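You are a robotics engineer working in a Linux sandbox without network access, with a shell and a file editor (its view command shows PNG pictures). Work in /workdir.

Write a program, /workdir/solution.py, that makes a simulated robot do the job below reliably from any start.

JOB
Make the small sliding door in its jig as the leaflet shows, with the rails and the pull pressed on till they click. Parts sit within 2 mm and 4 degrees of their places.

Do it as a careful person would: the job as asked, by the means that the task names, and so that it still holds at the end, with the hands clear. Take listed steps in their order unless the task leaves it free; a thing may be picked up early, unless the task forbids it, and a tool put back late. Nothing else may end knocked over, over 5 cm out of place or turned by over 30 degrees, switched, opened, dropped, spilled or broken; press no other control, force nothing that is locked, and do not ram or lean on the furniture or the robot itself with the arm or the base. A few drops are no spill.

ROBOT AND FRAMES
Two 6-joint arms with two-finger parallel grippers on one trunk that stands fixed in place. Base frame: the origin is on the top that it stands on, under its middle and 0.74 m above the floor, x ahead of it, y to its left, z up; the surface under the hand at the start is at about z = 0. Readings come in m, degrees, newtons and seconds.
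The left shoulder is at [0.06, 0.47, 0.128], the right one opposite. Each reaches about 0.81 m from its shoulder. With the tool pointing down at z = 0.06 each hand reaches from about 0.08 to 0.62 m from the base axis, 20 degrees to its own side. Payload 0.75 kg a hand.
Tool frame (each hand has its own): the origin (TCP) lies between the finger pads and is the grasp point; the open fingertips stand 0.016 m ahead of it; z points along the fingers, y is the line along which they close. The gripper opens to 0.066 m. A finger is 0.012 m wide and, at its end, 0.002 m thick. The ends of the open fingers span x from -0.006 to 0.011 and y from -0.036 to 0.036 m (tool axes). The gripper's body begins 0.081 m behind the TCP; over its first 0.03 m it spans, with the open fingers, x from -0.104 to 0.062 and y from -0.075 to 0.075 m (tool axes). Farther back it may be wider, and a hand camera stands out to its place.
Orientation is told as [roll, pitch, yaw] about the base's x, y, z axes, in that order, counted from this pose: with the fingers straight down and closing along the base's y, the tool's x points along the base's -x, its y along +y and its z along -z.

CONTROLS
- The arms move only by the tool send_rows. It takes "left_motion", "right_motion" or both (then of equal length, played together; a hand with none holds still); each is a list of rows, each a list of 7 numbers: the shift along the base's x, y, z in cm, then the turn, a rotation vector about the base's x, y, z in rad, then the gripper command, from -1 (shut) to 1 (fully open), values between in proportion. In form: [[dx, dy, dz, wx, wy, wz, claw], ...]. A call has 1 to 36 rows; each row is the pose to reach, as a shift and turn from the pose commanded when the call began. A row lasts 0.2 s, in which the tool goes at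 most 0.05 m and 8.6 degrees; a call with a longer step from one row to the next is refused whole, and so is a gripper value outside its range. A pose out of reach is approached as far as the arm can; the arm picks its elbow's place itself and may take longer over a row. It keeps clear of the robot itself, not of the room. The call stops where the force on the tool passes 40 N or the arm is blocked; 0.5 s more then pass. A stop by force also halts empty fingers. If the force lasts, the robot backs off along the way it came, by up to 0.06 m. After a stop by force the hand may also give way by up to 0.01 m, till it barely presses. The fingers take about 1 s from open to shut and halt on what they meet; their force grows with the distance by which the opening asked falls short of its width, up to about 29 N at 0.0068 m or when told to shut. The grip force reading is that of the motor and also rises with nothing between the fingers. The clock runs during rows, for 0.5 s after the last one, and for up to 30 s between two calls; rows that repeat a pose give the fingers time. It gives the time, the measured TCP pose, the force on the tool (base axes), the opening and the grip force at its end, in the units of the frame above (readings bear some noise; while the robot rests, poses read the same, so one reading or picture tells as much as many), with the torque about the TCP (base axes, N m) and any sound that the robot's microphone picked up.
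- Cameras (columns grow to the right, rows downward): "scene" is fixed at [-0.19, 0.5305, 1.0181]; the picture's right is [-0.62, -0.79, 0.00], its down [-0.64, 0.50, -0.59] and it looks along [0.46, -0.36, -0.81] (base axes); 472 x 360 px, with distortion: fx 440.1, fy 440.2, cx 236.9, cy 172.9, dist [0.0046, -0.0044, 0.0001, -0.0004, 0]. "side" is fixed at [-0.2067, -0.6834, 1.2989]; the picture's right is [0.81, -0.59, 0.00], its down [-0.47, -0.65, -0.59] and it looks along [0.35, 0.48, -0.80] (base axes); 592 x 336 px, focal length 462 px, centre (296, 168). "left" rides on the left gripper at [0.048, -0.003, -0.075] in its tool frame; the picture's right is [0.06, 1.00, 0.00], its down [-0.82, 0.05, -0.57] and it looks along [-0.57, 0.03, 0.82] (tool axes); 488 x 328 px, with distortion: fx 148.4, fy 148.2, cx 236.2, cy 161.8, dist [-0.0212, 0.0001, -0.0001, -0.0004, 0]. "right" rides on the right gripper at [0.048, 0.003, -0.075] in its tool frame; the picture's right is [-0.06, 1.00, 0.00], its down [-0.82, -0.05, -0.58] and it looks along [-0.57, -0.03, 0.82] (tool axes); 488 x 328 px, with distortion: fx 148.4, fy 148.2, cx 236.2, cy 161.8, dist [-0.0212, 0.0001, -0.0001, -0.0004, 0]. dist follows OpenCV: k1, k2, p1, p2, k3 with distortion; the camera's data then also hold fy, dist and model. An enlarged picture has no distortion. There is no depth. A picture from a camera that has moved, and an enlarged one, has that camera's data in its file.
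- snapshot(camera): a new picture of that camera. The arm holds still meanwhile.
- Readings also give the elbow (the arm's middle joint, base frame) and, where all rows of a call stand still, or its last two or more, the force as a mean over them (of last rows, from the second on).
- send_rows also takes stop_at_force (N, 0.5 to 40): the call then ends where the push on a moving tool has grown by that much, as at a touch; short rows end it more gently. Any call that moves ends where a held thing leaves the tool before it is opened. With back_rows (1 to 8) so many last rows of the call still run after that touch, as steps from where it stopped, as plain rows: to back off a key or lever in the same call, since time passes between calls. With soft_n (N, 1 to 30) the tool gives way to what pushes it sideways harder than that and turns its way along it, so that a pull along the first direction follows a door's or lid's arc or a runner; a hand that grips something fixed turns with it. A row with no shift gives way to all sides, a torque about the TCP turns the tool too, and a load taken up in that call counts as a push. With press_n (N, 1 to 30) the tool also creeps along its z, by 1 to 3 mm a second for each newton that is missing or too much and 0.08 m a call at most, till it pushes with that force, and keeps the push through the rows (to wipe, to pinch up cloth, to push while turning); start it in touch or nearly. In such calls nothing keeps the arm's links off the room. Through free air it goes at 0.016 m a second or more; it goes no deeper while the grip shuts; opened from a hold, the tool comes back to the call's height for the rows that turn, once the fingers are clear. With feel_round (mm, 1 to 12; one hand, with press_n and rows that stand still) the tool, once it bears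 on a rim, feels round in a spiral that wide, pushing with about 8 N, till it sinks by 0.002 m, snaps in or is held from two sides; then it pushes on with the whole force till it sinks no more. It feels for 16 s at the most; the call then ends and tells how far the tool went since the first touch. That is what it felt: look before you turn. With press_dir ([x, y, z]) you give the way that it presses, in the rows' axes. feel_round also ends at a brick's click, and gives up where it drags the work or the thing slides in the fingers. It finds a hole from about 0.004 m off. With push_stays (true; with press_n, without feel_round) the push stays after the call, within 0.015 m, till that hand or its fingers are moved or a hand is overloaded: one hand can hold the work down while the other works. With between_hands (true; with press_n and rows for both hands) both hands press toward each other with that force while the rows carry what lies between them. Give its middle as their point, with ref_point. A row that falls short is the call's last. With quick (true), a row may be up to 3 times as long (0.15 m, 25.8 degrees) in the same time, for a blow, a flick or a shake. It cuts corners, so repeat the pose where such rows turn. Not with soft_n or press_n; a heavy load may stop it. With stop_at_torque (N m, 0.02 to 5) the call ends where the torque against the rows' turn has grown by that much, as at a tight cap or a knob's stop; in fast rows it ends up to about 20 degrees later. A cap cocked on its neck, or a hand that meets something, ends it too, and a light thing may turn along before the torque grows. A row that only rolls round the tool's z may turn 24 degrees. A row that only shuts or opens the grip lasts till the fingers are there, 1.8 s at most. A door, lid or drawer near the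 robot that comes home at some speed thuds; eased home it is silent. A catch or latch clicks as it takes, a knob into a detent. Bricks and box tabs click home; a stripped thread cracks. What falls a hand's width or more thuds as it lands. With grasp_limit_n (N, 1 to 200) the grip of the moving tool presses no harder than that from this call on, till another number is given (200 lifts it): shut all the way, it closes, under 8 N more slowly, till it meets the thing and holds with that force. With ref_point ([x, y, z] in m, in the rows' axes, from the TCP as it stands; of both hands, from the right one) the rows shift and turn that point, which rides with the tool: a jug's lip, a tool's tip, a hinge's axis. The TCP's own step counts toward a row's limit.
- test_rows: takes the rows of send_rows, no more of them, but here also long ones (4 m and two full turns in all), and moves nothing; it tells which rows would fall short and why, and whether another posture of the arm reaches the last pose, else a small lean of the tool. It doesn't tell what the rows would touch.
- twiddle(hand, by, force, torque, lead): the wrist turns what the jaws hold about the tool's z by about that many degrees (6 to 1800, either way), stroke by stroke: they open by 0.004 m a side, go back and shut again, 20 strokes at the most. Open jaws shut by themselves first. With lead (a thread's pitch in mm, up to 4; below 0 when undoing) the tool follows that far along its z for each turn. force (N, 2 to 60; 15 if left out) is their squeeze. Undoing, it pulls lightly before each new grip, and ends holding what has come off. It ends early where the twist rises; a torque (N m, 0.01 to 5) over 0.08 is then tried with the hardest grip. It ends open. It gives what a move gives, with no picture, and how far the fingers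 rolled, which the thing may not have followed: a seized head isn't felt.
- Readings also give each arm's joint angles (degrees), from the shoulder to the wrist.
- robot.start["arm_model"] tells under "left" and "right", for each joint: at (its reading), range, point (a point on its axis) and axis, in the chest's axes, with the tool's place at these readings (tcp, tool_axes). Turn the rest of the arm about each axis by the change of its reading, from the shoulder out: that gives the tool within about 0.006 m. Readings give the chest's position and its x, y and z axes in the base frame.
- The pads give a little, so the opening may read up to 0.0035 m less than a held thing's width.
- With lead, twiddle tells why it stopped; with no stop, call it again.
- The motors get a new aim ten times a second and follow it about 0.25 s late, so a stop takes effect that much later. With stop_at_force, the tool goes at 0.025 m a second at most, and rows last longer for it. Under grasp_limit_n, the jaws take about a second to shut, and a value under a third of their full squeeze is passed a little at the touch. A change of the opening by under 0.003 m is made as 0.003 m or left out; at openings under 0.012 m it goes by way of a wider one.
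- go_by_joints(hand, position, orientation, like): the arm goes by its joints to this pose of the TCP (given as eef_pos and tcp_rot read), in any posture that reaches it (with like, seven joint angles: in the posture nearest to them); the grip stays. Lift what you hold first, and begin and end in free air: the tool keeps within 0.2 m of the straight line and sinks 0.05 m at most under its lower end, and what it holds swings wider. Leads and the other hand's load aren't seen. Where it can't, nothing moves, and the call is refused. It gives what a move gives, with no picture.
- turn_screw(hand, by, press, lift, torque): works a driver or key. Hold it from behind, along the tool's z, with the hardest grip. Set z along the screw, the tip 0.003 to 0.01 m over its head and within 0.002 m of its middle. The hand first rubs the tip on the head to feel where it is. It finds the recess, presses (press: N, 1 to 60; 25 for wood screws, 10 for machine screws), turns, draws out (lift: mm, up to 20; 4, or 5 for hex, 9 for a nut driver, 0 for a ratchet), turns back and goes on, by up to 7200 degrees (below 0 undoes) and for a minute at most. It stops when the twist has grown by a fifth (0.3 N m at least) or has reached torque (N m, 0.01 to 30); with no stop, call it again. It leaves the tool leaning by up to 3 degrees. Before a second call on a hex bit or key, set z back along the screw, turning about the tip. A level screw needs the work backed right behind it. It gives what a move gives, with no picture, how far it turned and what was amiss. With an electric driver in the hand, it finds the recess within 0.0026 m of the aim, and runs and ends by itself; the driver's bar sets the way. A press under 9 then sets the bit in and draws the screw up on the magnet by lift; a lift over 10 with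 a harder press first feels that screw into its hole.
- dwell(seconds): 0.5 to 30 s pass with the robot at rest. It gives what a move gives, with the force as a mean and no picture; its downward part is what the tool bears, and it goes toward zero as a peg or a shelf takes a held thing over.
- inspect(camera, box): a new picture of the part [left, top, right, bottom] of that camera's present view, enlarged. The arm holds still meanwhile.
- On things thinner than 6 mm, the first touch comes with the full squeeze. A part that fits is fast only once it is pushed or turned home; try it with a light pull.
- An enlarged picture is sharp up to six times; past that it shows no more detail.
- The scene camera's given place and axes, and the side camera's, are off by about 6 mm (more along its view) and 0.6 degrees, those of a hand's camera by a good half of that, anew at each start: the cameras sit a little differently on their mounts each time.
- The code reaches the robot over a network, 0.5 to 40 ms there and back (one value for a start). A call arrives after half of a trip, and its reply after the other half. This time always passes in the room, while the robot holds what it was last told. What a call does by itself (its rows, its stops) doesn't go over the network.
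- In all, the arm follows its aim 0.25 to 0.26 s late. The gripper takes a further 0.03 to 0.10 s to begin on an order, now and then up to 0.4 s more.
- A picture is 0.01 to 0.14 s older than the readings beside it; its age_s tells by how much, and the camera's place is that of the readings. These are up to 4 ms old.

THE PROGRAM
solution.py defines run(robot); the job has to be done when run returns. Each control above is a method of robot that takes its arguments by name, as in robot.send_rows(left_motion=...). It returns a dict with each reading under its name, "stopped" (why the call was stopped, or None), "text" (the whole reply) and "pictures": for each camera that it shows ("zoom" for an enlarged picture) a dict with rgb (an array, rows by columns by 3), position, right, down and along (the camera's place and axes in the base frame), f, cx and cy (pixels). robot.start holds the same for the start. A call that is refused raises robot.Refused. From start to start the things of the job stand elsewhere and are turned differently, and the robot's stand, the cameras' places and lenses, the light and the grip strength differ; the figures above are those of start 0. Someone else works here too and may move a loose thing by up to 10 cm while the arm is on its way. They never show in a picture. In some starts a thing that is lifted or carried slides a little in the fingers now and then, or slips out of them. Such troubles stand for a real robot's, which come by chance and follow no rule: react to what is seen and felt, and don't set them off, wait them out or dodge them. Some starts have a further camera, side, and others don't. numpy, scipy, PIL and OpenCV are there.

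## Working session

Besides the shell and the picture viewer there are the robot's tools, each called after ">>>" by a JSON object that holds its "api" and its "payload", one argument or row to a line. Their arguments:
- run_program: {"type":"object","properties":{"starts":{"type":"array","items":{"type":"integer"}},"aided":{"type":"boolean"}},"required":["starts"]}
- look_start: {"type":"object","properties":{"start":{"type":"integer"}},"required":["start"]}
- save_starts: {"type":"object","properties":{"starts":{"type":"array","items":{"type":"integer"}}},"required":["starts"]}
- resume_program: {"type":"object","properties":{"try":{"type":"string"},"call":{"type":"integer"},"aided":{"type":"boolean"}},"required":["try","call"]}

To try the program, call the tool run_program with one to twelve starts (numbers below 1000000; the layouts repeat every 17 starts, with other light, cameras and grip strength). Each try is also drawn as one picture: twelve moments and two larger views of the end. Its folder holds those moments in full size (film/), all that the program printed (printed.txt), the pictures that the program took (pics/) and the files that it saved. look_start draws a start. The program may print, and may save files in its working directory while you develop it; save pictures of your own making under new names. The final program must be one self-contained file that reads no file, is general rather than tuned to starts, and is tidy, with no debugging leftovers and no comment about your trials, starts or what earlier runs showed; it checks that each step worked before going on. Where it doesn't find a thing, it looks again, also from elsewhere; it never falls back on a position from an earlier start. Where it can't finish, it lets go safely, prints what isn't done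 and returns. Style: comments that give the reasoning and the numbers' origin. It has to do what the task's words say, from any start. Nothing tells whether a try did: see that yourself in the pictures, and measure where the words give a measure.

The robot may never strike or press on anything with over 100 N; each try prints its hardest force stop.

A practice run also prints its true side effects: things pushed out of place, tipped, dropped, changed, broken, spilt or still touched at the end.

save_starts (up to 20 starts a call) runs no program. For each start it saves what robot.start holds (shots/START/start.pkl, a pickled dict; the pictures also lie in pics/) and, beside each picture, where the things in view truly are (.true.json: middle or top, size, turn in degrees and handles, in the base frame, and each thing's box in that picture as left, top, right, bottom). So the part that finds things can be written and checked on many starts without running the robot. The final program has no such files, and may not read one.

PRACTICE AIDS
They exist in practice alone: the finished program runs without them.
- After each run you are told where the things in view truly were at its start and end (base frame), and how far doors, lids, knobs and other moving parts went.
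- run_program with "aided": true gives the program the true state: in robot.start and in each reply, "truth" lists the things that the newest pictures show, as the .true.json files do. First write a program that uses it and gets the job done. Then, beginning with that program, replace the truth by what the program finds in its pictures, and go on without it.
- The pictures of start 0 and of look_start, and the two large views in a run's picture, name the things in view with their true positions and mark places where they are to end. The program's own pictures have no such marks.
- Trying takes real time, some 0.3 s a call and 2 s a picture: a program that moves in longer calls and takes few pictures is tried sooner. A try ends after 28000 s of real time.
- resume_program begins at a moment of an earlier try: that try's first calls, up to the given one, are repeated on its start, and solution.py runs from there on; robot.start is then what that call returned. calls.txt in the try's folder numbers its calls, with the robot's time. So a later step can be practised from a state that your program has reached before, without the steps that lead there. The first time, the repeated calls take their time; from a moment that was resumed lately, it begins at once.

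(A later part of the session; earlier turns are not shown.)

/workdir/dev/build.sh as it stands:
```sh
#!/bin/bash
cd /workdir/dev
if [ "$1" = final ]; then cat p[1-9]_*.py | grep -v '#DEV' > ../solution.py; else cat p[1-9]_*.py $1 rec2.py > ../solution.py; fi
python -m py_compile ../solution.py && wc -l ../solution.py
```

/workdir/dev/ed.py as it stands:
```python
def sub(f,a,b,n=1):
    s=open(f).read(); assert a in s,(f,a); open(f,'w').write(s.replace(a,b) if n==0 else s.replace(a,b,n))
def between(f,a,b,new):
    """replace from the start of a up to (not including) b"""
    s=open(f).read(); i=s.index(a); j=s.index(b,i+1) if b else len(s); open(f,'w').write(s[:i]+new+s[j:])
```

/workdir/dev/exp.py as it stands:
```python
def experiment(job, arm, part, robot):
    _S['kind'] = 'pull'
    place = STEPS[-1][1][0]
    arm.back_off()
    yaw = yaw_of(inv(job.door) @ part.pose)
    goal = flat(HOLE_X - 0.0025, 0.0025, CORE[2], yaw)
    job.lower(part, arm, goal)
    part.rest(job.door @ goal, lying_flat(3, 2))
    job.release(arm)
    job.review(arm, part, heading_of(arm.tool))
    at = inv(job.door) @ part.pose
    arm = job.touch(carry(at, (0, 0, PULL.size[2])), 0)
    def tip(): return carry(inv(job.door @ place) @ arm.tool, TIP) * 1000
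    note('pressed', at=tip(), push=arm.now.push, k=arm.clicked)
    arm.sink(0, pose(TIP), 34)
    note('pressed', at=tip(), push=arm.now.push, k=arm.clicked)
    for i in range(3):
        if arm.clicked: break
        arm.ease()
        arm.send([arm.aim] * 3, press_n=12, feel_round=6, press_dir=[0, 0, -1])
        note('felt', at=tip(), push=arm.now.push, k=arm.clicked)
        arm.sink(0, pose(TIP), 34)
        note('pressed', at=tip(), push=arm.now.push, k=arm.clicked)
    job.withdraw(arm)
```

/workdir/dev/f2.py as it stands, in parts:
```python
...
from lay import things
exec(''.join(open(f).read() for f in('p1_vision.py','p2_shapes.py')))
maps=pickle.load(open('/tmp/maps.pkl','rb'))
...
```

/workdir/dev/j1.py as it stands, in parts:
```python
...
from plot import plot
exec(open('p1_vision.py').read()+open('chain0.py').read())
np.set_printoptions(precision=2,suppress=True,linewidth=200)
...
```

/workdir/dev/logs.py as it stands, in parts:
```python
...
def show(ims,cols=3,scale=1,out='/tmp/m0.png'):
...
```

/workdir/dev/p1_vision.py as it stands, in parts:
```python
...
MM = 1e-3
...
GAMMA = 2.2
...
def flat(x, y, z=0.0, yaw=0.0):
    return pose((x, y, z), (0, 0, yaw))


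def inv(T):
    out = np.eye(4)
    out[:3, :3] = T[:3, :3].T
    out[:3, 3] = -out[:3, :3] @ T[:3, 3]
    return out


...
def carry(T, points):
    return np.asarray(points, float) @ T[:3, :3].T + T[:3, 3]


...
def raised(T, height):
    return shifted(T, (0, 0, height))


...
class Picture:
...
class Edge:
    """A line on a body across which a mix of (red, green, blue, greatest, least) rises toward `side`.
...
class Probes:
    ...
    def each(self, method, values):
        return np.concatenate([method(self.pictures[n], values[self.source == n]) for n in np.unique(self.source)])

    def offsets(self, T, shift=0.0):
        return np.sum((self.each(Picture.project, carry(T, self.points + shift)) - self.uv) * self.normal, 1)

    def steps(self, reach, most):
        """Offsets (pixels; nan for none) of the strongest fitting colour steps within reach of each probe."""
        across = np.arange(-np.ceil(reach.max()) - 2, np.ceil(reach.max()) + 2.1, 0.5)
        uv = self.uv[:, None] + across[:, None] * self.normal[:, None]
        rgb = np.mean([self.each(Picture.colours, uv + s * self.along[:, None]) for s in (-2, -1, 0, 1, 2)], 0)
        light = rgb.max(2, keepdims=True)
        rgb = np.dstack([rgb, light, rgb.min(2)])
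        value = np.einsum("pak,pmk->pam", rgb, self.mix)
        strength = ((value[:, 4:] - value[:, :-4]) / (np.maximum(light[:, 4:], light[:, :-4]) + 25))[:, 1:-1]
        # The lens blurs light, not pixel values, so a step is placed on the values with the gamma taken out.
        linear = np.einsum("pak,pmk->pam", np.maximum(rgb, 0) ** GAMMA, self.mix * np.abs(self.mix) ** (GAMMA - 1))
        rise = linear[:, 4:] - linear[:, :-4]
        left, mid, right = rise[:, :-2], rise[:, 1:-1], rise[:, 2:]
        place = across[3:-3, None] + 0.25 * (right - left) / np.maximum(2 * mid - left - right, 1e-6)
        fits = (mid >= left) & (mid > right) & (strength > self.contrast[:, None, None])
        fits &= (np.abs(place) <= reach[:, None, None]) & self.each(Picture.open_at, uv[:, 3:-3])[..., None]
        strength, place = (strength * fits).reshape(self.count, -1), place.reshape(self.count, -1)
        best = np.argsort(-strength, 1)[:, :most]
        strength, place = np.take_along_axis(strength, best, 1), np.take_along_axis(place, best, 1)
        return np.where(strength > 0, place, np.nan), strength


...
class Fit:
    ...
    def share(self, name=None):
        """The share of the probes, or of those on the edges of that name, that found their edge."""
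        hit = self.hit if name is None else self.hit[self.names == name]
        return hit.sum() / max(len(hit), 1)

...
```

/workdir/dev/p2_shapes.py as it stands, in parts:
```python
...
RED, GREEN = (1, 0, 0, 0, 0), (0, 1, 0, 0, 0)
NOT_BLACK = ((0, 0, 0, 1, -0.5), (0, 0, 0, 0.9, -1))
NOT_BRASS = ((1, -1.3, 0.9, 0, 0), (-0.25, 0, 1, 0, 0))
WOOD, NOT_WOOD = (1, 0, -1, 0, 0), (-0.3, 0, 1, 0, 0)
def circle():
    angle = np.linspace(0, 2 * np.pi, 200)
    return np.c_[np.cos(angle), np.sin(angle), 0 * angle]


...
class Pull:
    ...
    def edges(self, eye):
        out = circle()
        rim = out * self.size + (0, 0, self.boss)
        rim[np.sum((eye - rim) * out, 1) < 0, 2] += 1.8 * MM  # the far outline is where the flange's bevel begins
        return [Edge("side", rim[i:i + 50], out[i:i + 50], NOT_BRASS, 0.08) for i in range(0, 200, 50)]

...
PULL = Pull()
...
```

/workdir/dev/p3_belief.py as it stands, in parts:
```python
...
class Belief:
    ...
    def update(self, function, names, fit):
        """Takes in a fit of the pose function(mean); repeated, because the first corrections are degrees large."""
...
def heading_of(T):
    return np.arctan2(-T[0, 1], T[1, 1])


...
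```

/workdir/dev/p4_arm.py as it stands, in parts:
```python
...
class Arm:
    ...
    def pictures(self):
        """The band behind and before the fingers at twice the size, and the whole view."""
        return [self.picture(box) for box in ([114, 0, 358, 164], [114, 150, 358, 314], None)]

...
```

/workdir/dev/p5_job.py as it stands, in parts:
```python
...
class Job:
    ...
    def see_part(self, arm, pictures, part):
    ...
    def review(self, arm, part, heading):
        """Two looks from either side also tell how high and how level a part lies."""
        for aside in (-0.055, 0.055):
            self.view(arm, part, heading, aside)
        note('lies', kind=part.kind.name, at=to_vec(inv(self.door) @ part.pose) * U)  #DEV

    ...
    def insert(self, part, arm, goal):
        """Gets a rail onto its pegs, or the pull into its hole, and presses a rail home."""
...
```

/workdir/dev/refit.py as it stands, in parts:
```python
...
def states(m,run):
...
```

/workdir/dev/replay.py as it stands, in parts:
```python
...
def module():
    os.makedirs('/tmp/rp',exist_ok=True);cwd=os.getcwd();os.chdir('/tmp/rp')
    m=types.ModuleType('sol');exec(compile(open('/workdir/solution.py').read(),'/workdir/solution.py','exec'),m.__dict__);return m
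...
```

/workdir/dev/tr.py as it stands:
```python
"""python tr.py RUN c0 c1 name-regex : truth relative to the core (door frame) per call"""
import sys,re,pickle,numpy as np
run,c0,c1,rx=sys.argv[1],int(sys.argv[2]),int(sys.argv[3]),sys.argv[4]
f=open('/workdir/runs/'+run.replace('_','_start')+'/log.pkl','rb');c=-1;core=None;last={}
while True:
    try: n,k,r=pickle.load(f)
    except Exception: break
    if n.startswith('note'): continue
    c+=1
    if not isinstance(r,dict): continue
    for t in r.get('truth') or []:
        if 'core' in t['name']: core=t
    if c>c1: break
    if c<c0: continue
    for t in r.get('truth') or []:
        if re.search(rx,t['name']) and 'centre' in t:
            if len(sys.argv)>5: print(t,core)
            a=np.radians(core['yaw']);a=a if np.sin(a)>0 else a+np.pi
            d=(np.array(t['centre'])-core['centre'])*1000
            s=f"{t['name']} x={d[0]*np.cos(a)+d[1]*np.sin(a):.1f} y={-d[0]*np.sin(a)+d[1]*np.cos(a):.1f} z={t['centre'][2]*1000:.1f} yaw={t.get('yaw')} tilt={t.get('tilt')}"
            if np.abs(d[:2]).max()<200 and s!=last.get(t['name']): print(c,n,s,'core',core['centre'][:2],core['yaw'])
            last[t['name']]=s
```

>>> {"api": "resume_program", "payload": {
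  "try": "015_start38",
  "call": 1569,
  "aided": true
}}

```text
start 38: the program crashed; ended at 1322 s after 43 calls; force stops 0; side effects: none; picture: runs/017_start38/film.png
truly, at the start (base frame, m): red blossom strip middle [0.245, 0.454, 0.018], turned -91.0 degrees; blue wave strip middle [0.177, -0.295, 0.018], turned -71.0 degrees; long black rail middle [0.35, 0.445, 0.006], turned -74.0 degrees; short black rail middle [0.317, -0.205, 0.006], turned -166.0 degrees; long black rail middle [0.131, 0.106, 0.006], turned 83.0 degrees; short black rail middle [0.419, -0.235, 0.006], turned 36.0 degrees; brass pull middle [0.355, -0.384, 0.007], turned 107.0 degrees; strip rest middle [0.177, -0.295, 0.008], turned -70.0 degrees; strip rest middle [0.245, 0.454, 0.008], turned -92.0 degrees; sliding door core middle [0.281, 0.07, 0.015], turned -90.0 degrees
truly, at the end (base frame, m): red blossom strip middle [0.31, 0.069, 0.016], turned -90.0 degrees; blue wave strip middle [0.253, 0.069, 0.016], turned -90.0 degrees; long black rail middle [0.343, 0.069, 0.024], turned -90.0 degrees; short black rail middle [0.281, 0.209, 0.024], turned -90.0 degrees; long black rail middle [0.219, 0.069, 0.024], turned 90.0 degrees; short black rail middle [0.281, -0.071, 0.024], turned 90.0 degrees; brass pull middle [0.278, 0.163, 0.022], turned 155.0 degrees; sliding door core middle [0.281, 0.069, 0.015], turned -90.0 degrees; door leaflet middle [0.571, 0.057, 0.133], turned -96.0 degrees; strip rest middle [0.245, 0.454, 0.008], turned -92.0 degrees; strip rest middle [0.177, -0.295, 0.008], turned -70.0 degrees
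Traceback (most recent call last):
  File "solution.py", line 1600, in run
    _run(_Rec(robot)); note('end', cpu=_tm.process_time())
    ~~~~^^^^^^^^^^^^^
  File "solution.py", line 1512, in run
    experiment(job, active, part, robot)
    ~~~~~~~~~~^^^^^^^^^^^^^^^^^^^^^^^^^^
  File "solution.py", line 1522, in experiment
    job.review(arm, part, heading_of(arm.tool))
    ~~~~~~~~~~^^^^^^^^^^^^^^^^^^^^^^^^^^^^^^^^^
  File "solution.py", line 1166, in review
    self.view(arm, part, heading, aside)
    ~~~~~~~~~^^^^^^^^^^^^^^^^^^^^^^^^^^^
  File "solution.py", line 1160, in view
    raise Trouble(f"the {part.kind.name} isn't where it was expected")
<run_path>.Trouble: the pull isn't where it was expected
```

```bash
cd /workdir; W=200 ./L 017_38; cd dev; python tr.py 017_38 35 171 pull | cut -c1-80 | tail -25
```

```text
c32 p3 hover d=[-1.8 -1.3 6.0 -0.4 0.8 0.2] T=brass:279,160,30,155,5
c36 p3 touch d=[0.3 0.2 0.5 0.3 -0.2 0.2] push=3.247 T=brass:277,162,24,155,5
c43 p6 fit what=where good=False share=0.32/0.32 d=[1.0 -3.9 -0.0 0.0 0.0 -0.0] found={side:8/25}
35 send_rows brass pull x=93.0 y=4.0 z=25.0 yaw=155.0 tilt=5 core [0.281, 0.069]
36 send_rows brass pull x=93.0 y=4.0 z=24.0 yaw=155.0 tilt=5 core [0.281, 0.069]
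37 send_rows brass pull x=93.0 y=4.0 z=24.0 yaw=155.0 tilt=6 core [0.281, 0.069]
38 send_rows brass pull x=94.0 y=3.0 z=22.0 yaw=155.0 tilt=20 core [0.281, 0.069
```

```bash
cd /workdir/dev && python - <<'E'
s=open('exp.py').read()
s=s.replace("""    job.review(arm, part, heading_of(arm.tool))
    at = inv(job.door) @ part.pose
""","""    at = raised(place, 0.008)
""")
open('exp.py','w').write(s)
E
python mkresume.py 015_38 1569 exp.py
```

```text
1599 ../solution.py
```

>>> {"api": "resume_program", "payload": {
  "try": "015_start38",
  "call": 1569,
  "aided": true
}}

```text
start 38: the program ran to its end; ended at 1382 s after 101 calls; force stops 1, the hardest at 40 N; side effects: none; picture: runs/018_start38/film.png
truly, at the start (base frame, m): red blossom strip middle [0.245, 0.454, 0.018], turned -91.0 degrees; blue wave strip middle [0.177, -0.295, 0.018], turned -71.0 degrees; long black rail middle [0.35, 0.445, 0.006], turned -74.0 degrees; short black rail middle [0.317, -0.205, 0.006], turned -166.0 degrees; long black rail middle [0.131, 0.106, 0.006], turned 83.0 degrees; short black rail middle [0.419, -0.235, 0.006], turned 36.0 degrees; brass pull middle [0.355, -0.384, 0.007], turned 107.0 degrees; strip rest middle [0.177, -0.295, 0.008], turned -70.0 degrees; strip rest middle [0.245, 0.454, 0.008], turned -92.0 degrees; sliding door core middle [0.281, 0.07, 0.015], turned -90.0 degrees
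truly, at the end (base frame, m): red blossom strip middle [0.309, 0.071, 0.016], turned -90.0 degrees; blue wave strip middle [0.252, 0.071, 0.016], turned -90.0 degrees; long black rail middle [0.342, 0.071, 0.024], turned -90.0 degrees; short black rail middle [0.28, 0.211, 0.024], turned -90.0 degrees; long black rail middle [0.218, 0.071, 0.024], turned 90.0 degrees; short black rail middle [0.28, -0.069, 0.024], turned 90.0 degrees; brass pull middle [0.28, 0.166, 0.015], turned 165.0 degrees; sliding door core middle [0.28, 0.071, 0.015], turned -90.0 degrees; strip rest middle [0.245, 0.454, 0.008], turned -92.0 degrees; door leaflet middle [0.571, 0.057, 0.133], turned -96.0 degrees; strip rest middle [0.177, -0.295, 0.008], turned -70.0 degrees
```

```bash
cd /workdir; W=200 ./L 018_38; cd dev; python tr.py 018_38 35 171 pull | cut -c1-80 | tail -25
```

```text
c29 p3 hover d=[-1.6 -1.0 5.6 -0.3 0.8 -0.1] T=brass:279,160,30,154,5
c38 p3 touch d=[-1.6 -1.3 0.6 0.2 0.3 -0.2] push=10.56 T=brass:279,160,25,154,5
c73 p4 pressed at=[3.0 2.2 11.1] push=8.745 k=False T=brass:280,163,21,155,18
c83 p4 TEXT text=stopped in row 1 (left hand): the force on the tool passed its limit at 40 N (the readings are from after the stop); the commanded pose is now the measured one
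c83 p4 pressed at=[2.8 0.8 12.0] push=1.293 k=False T=brass:281,163,22,156,16
c84 p4 felt at=[2.5 3.6 6.0] push=4.116 k=False T=brass:280,166,16,165,0
c91 p4 TEXT text=heard: snap
c91 p4 pressed at=[2.7 2.9 4.7] push=17.1 k=True T=brass:280,166,15,166,0
c101 p4 end cpu=1.314
35 send_rows brass pull x=91.0 y=2.0 z=25.0 yaw=154.0 tilt=5 core [0.281, 0.069]
43 send_rows brass pull x=92.0 y=1.0 z=23.0 yaw=153.0 tilt=17 core [0.281, 0.069
44 send_rows brass pull x=94.0 y=0.0 z=21.0 yaw=155.0 tilt=19 core [0.281, 0.069
70 send_rows brass pull x=94.0 y=1.0 z=21.0 yaw=155.0 tilt=18 core [0.281, 0.069
79 send_rows brass pull x=94.0 y=0.0 z=21.0 yaw=155.0 tilt=18 core [0.281, 0.069
83 send_rows brass pull x=94.0 y=1.0 z=22.0 yaw=156.0 tilt=16 core [0.282, 0.069
84 send_rows brass pull x=95.0 y=0.0 z=16.0 yaw=165.0 tilt=0 core [0.28, 0.071] 
88 send_rows brass pull x=94.0 y=0.0 z=16.0 yaw=165.0 tilt=0 core [0.28, 0.071] 
89 send_rows brass pull x=94.0 y=0.0 z=16.0 yaw=165.0 tilt=1 core [0.28, 0.071] 
90 send_rows brass pull x=94.0 y=0.0 z=16.0 yaw=165.0 tilt=2 core [0.28, 0.071] 
91 send_rows brass pull x=95.0 y=0.0 z=15.0 yaw=166.0 tilt=0 core [0.28, 0.071] 
93 send_rows brass pull x=95.0 y=0.0 z=15.0 yaw=165.0 tilt=0 core [0.28, 0.071] 
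```

```bash
cd /workdir/dev && cp p1_vision.py p2_shapes.py p3_belief.py p4_arm.py p5_job.py rec2.py /tmp/ && mkdir -p old/v3 && cp p[1-5]_*.py rec2.py old/v3/ && bash build.sh && export OMP_NUM_THREADS=1 && R="015_37 015_38 015_40 015_42 014_0 014_7 014_11 014_12" && time python refit.py 'red|blue|pull' $R | cut -c1-150
python - <<'E'
from ed import *
sub('p1_vision.py','''        linear = np.einsum("pak,pmk->pam", np.maximum(rgb, 0) ** GAMMA, self.mix * np.abs(self.mix) ** (GAMMA - 1))
''','''        linear = np.einsum("pak,pmk->pam", np.maximum(rgb, 0) ** GAMMA, self.mix * np.abs(self.mix) ** (GAMMA - 1))
        linear = np.maximum(linear, 0)  # else a dark joint beside the colour would make a second step
''')
sub('p2_shapes.py','NOT_BRASS = ((1, -1.3, 0.9, 0, 0), (-0.25, 0, 1, 0, 0))','BRASS = ((-1, 1.3, -0.9, 0, 0), (0.25, 0, -1, 0, 0))')
sub('p2_shapes.py','out[i:i + 50], NOT_BRASS','-out[i:i + 50], BRASS')
E
bash build.sh; python refit.py 'red|blue|pull' $R | cut -c1-150
```

```text
1560 ../solution.py
blue 78 median 0.96 p10 0.90 0.86:015_42:p17 0.87:015_42:p20 0.88:014_0:p17 0.88:015_37:p23
blue-held 32 median 0.90 p10 0.81 0.67:015_37:p26 0.8:014_7:p29 0.81:014_12:p60 0.81:015_38:p26
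pull 115 median 0.76 p10 0.56 0.08:015_38:p484 0.12:015_38:p412 0.31:014_7:p398 0.37:015_38:p362
pull-held 86 median 0.83 p10 0.65 0.29:014_12:p355 0.49:014_7:p366 0.57:014_0:p368 0.57:014_7:p302
red 65 median 0.72 p10 0.51 0.23:015_37:p132 0.31:015_37:p85 0.36:015_37:p157 0.36:015_37:p207
red-held 32 median 0.79 p10 0.72 0.61:015_40:p50 0.67:014_0:p69 0.69:015_42:p50 0.72:014_11:p66
1561 ../solution.py
blue 78 median 0.97 p10 0.91 0.86:015_37:p23 0.88:015_42:p20 0.88:015_42:p23 0.89:014_11:p23
blue-held 32 median 0.90 p10 0.79 0.69:015_37:p26 0.77:015_40:p26 0.79:014_11:p29 0.79:014_12:p63
pull 115 median 0.44 p10 0.03 0.0:014_11:p387 0.0:014_7:p287 0.0:014_7:p320 0.0:014_7:p345
pull-held 86 median 0.64 p10 0.21 0.0:014_7:p363 0.05:014_0:p368 0.1:014_12:p355 0.11:014_7:p453
red 65 median 0.75 p10 0.65 0.31:015_37:p179 0.5:015_37:p207 0.53:015_37:p154 0.54:015_38:p63
red-held 32 median 0.78 p10 0.71 0.6:015_40:p50 0.67:014_0:p69 0.67:015_37:p57 0.71:015_42:p50
real	0m57.409s
user	0m56.558s
sys	0m0.908s
```

```bash
cd /workdir/dev && cp old/v3/p1_vision.py old/v3/p2_shapes.py . && export OMP_NUM_THREADS=1 && bash build.sh && cat > pl.py <<'E'
"""crops round the fitted pull"""
from refit import *
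m=module();got={};m.note=lambda name,fit=None,**kw:got.update(fit=fit,**kw)
ims=[]
for run in sys.argv[2:]:
    seen=[]
    for label,k,j,arm,part,pics in states(m,run):
        if label!=sys.argv[1]: continue
        j.see_part(arm,pics(),part);f=got['fit']
        if not hasattr(f,'probes') or f.share()<0.4: continue
        p=f.probes;n=np.bincount(p.source).argmax();uv=p.each(m.Picture.project,m.carry(f.T,p.points))[p.source==n]
        c=(uv.min(0)+uv.max(0))/2;h=np.ptp(uv,axis=0).max()*0.65;s=130/h
        im=cv2.warpAffine(p.pictures[n].rgb.astype(np.uint8),np.array([[s,0,130-c[0]*s],[0,s,130-c[1]*s]]),(260,260),flags=cv2.INTER_CUBIC)
        for q,hit in zip(uv,f.hit[p.source==n]): cv2.circle(im,tuple(((q-c)*s+130).round().astype(int).tolist()),1,(0,255,0) if hit else (255,0,255),-1)
        cv2.putText(im,f'{run} {k["pic"]} {f.share():.2f}',(3,12),0,.4,(0,0,0),1,cv2.LINE_AA);seen.append((f.share(),im))
    seen=sorted(seen[:7],key=lambda x:x[0]);ims+=[x[1] for x in seen[:2]]
show(ims,6)
E
python pl.py pull 015_38 015_40 015_42 014_0 014_11 014_12
```

```text
1560 ../solution.py
```

View /tmp/m0.png

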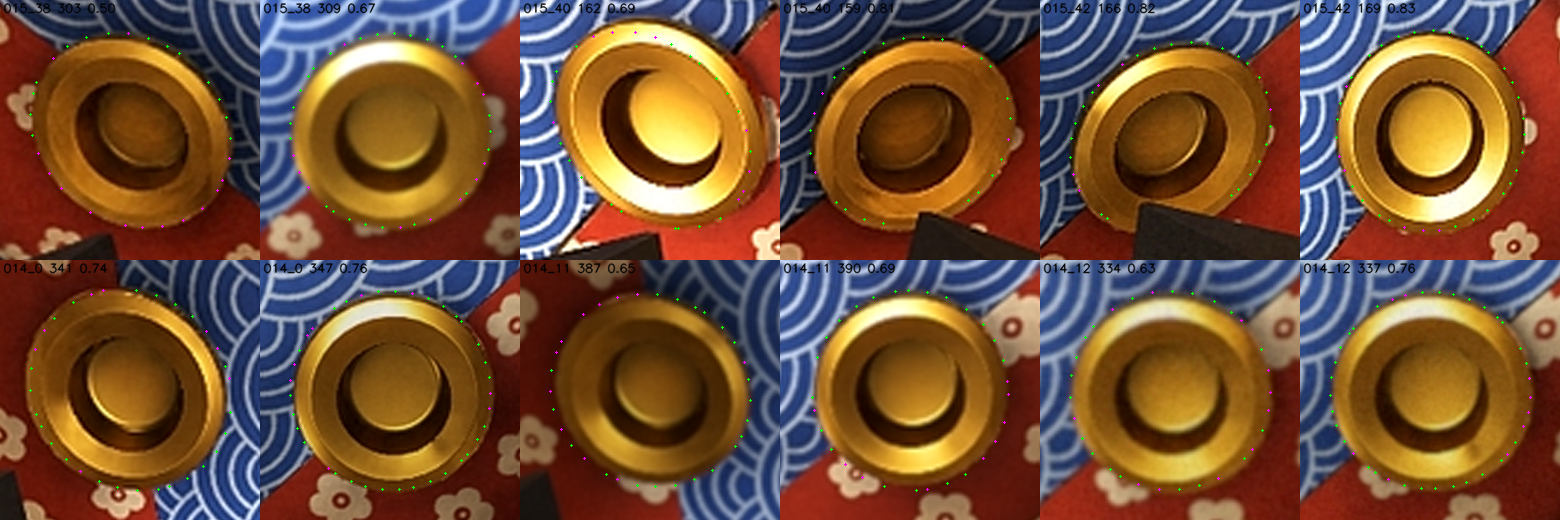

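```bash
cd /workdir/dev && export OMP_NUM_THREADS=1 && cat res.py | head -20 && python - <<'E'
from ed import *
between('p2_shapes.py','''        return [Edge("side", rim[i:i + 50]''','''    @staticmethod
    def likeness(r, g, b):
        return np.minimum((g - b)''','''        found = [Edge("side", rim[i:i + 50], out[i:i + 50], NOT_BRASS, 0.08, 0.3 * MM) for i in range(0, 200, 50)]
        far = carry(flat(0, 0, 0, np.arctan2(eye[0], -eye[1])), out[:100])  # here the cup shows its dark wall
        return found + [Edge("cup", far * self.cup_r + (0, 0, self.size[2]), far, RED, 0.1)]

''')
E
sed -n '/^class Pull/,/^BLUE/p' p2_shapes.py; bash build.sh; python res.py 015_38 303,309,340 pull; python res.py 015_42 151,157 pull;  python res.py 015_42 160 pull-held
```

```text
import sys
from refit import *
m=module();got={};m.note=lambda name,fit=None,**kw:got.update(fit=fit,**kw)
for label,k,j,arm,part,pics in states(m,sys.argv[1]):
    if k['pic'] in map(int,sys.argv[2].split(',')) and label.startswith(sys.argv[3]):
        getattr(j,k['name'])(arm,pics(),part);f=got['fit'];p=f.probes
        pl,st=p.steps(np.full(p.count,4.),1);r=pl[:,0]-p.offsets(f.T)
        print(k['pic'],label,round(f.share(),2))
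        for s in np.unique(p.stretch):
            i=p.stretch==s;print('  ',p.names[i][0],s%3,np.round(p.points[i].mean(0)*1000),' '.join('.' if np.isnan(v) else '%.1f'%v for v in r[i])[:150])
class Pull:
    name = "pull"
    period = 0  # round
    opening = 0.060
    tip_z = 7 * MM
    rest_z = 0.0
    size = np.array([0.020, 0.020, 0.0145])
    travel = boss = 0.011  # the length of the plug under the flange
    grips = (0,)
    entry = 8 * MM
    nearly = 4 * MM

    def edges(self, eye):
        out = circle()
        rim = out * self.size + (0, 0, self.boss)
        rim[np.sum((eye - rim) * out, 1) < 0, 2] += 1.8 * MM  # the far outline is where the flange's bevel begins
        found = [Edge("side", rim[i:i + 50], out[i:i + 50], NOT_BRASS, 0.08, 0.3 * MM) for i in range(0, 200, 50)]
        far = carry(flat(0, 0, 0, np.arctan2(eye[0], -eye[1])), out[:100])  # here the cup shows its dark wall
        return found + [Edge("cup", far * self.cup_r + (0, 0, self.size[2]), far, RED, 0.1)]

    @staticmethod
    def likeness(r, g, b):
        return np.minimum((g - b) / (g + 0.15) / 0.35, (g / (r + 0.02) - 0.55) / 0.15)


BLUE_STRIP = Strip("blue strip", (-1, 0, 1), (-0.75, 0, 1, 0, 0), -1)
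1562 ../solution.pyTraceback (most recent call last):
  File "/workdir/dev/res.py", line 6, in <module>
    getattr(j,k['name'])(arm,pics(),part);f=got['fit'];p=f.probes
    ~~~~~~~~~~~~~~~~~~~~^^^^^^^^^^^^^^^^^
  File "/workdir/solution.py", line 1557, in g
    return f(s, arm, pictures, part)
  File "/workdir/solution.py", line 1110, in see_part
    return self.see(arm, pictures, part.where, model, 0.5, ("part", part.about_grip(surprise)))
           ~~~~~~~~^^^^^^^^^^^^^^^^^^^^^^^^^^^^^^^^^^^^^^^^^^^^^^^^^^^^^^^^^^^^^^^^^^^^^^^^^^^^
  File "/workdir/solution.py", line 1059, in see
    fit, before = fitted(), self.belief.cov.copy()
                  ~~~~~~^^
  File "/workdir/solution.py", line 1056, in fitted
    return Fit(pictures, model, expected, 2 * cov)
  File "/workdir/solution.py", line 249, in __init__
    probes = Probes(pictures, self.T, *model(inv(self.T)[:3, 3]))
                                       ~~~~~^^^^^^^^^^^^^^^^^^^^
  File "/workdir/solution.py", line 1101, in model
    edges = part.kind.edges(eye)
  File "/workdir/solution.py", line 396, in edges
    return found + [Edge("cup", far * self.cup_r + (0, 0, self.size[2]), far, RED, 0.1)]
                                      ^^^^^^^^^^
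AttributeError: 'Pull' object has no attribute 'cup_r'
Traceback (most recent call last):
  File "/workdir/dev/res.py", line 6, in <module>
    getattr(j,k['name'])(arm,pics(),part);f=got['fit'];p=f.probes
    ~~~~~~~~~~~~~~~~~~~~^^^^^^^^^^^^^^^^^
  File "/workdir/solution.py", line 1557, in g
    return f(s, arm, pictures, part)
  File "/workdir/solution.py", line 1110, in see_part
    return self.see(arm, pictures, part.where, model, 0.5, ("part", part.about_grip(surprise)))
           ~~~~~~~~^^^^^^^^^^^^^^^^^^^^^^^^^^^^^^^^^^^^^^^^^^^^^^^^^^^^^^^^^^^^^^^^^^^^^^^^^^^^
  File "/workdir/solution.py", line 1059, in see
    fit, before = fitted(), self.belief.cov.copy()
                  ~~~~~~^^
  File "/workdir/solution.py", line 1056, in fitted
    return Fit(pictures, model, expected, 2 * cov)
  File "/workdir/solution.py", line 249, in __init__
    probes = Probes(pictures, self.T, *model(inv(self.T)[:3, 3]))
                                       ~~~~~^^^^^^^^^^^^^^^^^^^^
  File "/workdir/solution.py", line 1101, in model
    edges = part.kind.edges(eye)
  File "/workdir/solution.py", line 396, in edges
    return found + [Edge("cup", far * self.cup_r + (0, 0, self.size[2]), far, RED, 0.1)]
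                                      ^^^^^^^^^^
AttributeError: 'Pull' object has no attribute 'cup_r'
Traceback (most recent call last):
  File "/workdir/dev/res.py", line 6, in <module>
    getattr(j,k['name'])(arm,pics(),part);f=got['fit'];p=f.probes
    ~~~~~~~~~~~~~~~~~~~~^^^^^^^^^^^^^^^^^
  File "/workdir/solution.py", line 1557, in g
    return f(s, arm, pictures, part)
  File "/workdir/solution.py", line 1110, in see_part
    return self.see(arm, pictures, part.where, model, 0.5, ("part", part.about_grip(surprise)))
           ~~~~~~~~^^^^^^^^^^^^^^^^^^^^^^^^^^^^^^^^^^^^^^^^^^^^^^^^^^^^^^^^^^^^^^^^^^^^^^^^^^^^
  File "/workdir/solution.py", line 1059, in see
    fit, before = fitted(), self.belief.cov.copy()
                  ~~~~~~^^
  File "/workdir/solution.py", line 1056, in fitted
    return Fit(pictures, model, expected, 2 * cov)
  File "/workdir/solution.py", line 249, in __init__
    probes = Probes(pictures, self.T, *model(inv(self.T)[:3, 3]))
                                       ~~~~~^^^^^^^^^^^^^^^^^^^^
  File "/workdir/solution.py", line 1101, in model
    edges = part.kind.edges(eye)
  File "/workdir/solution.py", line 396, in edges
    return found + [Edge("cup", far * self.cup_r + (0, 0, self.size[2]), far, RED, 0.1)]
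                                      ^^^^^^^^^^
AttributeError: 'Pull' object has no attribute 'cup_r'
```

```bash
cd /workdir/dev && export OMP_NUM_THREADS=1 && python - <<'E'
from ed import *
sub('p2_shapes.py','''    grips = (0,)
''','''    cup_r = 0.0105
    grips = (0,)
''')
E
bash build.sh; (python res.py 015_38 303,309,340 pull; python res.py 015_42 151,157,160 pull;  python res.py 014_11 387,393 pull) 2>&1 | grep -v side | cut -c1-140 | head -30
```

```text
1563 ../solution.py
303 pull 0.67
   cup 0 [-1.0 -7.0 14.0] 1.6 0.9 0.3 -0.0 -0.1 -0.1 0.1 0.7
309 pull 0.73
   cup 0 [-6.0 -5.0 14.0] 0.9 0.6 0.2 0.1 0.0 0.1 0.3 0.8 1.4
340 pull-held 0.72
   cup 0 [-2.0 -2.0 14.0] 0.2 0.2 2.9 3.5
   cup 1 [-6.0 -5.0 15.0] -0.1 -0.3 -0.2 -0.3 -0.4 -0.3 0.1 0.7 1.3 2.1
151 pull 0.97
   cup 0 [-6.0 -3.0 14.0] 0.8 0.6 0.2 0.1 0.1 0.4 0.6 1.1
157 pull 0.96
   cup 0 [-6.0 -3.0 15.0] 1.2 0.9 0.4 0.1 0.1 0.3 0.3 0.4 1.0 1.2
160 pull-held 0.94
   cup 0 [-6.0 -4.0 15.0] 1.9 1.5 0.9 0.5 0.1 -0.2 -0.3 -0.3 -0.1 0.1 0.4 0.6 1.3
387 pull 0.77
   cup 0 [ 2.0 -7.0 14.0] 0.7 0.2 -0.0 -0.3 -0.3 -0.0 0.3 0.6
393 pull 0.8
   cup 0 [-7.0  3.0 14.0] 0.3 0.3 -0.0 -0.3 -0.8 -0.9 -1.1 -0.9 -0.1
```

```bash
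cd /workdir/dev && export OMP_NUM_THREADS=1 && python - <<'E'
from ed import *
sub('p2_shapes.py','cup_r = 0.0105','cup_r, cup_z = 0.0112, 0.0132')
sub('p2_shapes.py','far * self.cup_r + (0, 0, self.size[2])','far * self.cup_r + (0, 0, self.cup_z)')
E
bash build.sh; cat > /tmp/cup.py <<'E'
import sys;sys.path.insert(0,'/workdir/dev')
from refit import *
m=module();got={};m.note=lambda name,fit=None,**kw:got.update(fit=fit,**kw)
G=[(r,z) for r in (10.7,11.0,11.3,11.6) for z in (12.4,13.1,13.8,14.5)];S=collections.defaultdict(list)
for run in '015_38 015_40 015_42 014_11 014_12'.split():
    n=0
    for label,k,j,arm,part,pics in states(m,run):
        if not label.startswith('pull') or n>7: continue
        n+=1;ps=pics();mean,cov=dict(j.belief.mean),j.belief.cov.copy()
        for g in G:
            j.belief.mean,j.belief.cov=dict(mean),cov.copy();m.PULL.cup_r,m.PULL.cup_z=g[0]/1e3,g[1]/1e3
            j.see_part(arm,ps,part);f=got['fit'];p=f.probes
            r=(p.steps(np.full(p.count,4.),1)[0][:,0]-p.offsets(f.T))[p.names=='cup'];S[g]+=list(np.minimum(np.abs(r[~np.isnan(r)]),1.5))
for g in G: print(g,round(np.mean(S[g]),2),end='; ')
E
python /tmp/cup.py
```

```text
1563 ../solution.py
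(10.7, 12.4) 1.1; (10.7, 13.1) 0.75; (10.7, 13.8) 0.53; (10.7, 14.5) 0.48; (11.0, 12.4) 0.69; (11.0, 13.1) 0.42; (11.0, 13.8) 0.32; (11.0, 14.5) 0.42; (11.3, 12.4) 0.36; (11.3, 13.1) 0.22; (11.3, 13.8) 0.29; (11.3, 14.5) 0.52; (11.6, 12.4) 0.19; (11.6, 13.1) 0.26; (11.6, 13.8) 0.51; (11.6, 14.5) 0.72; 
```

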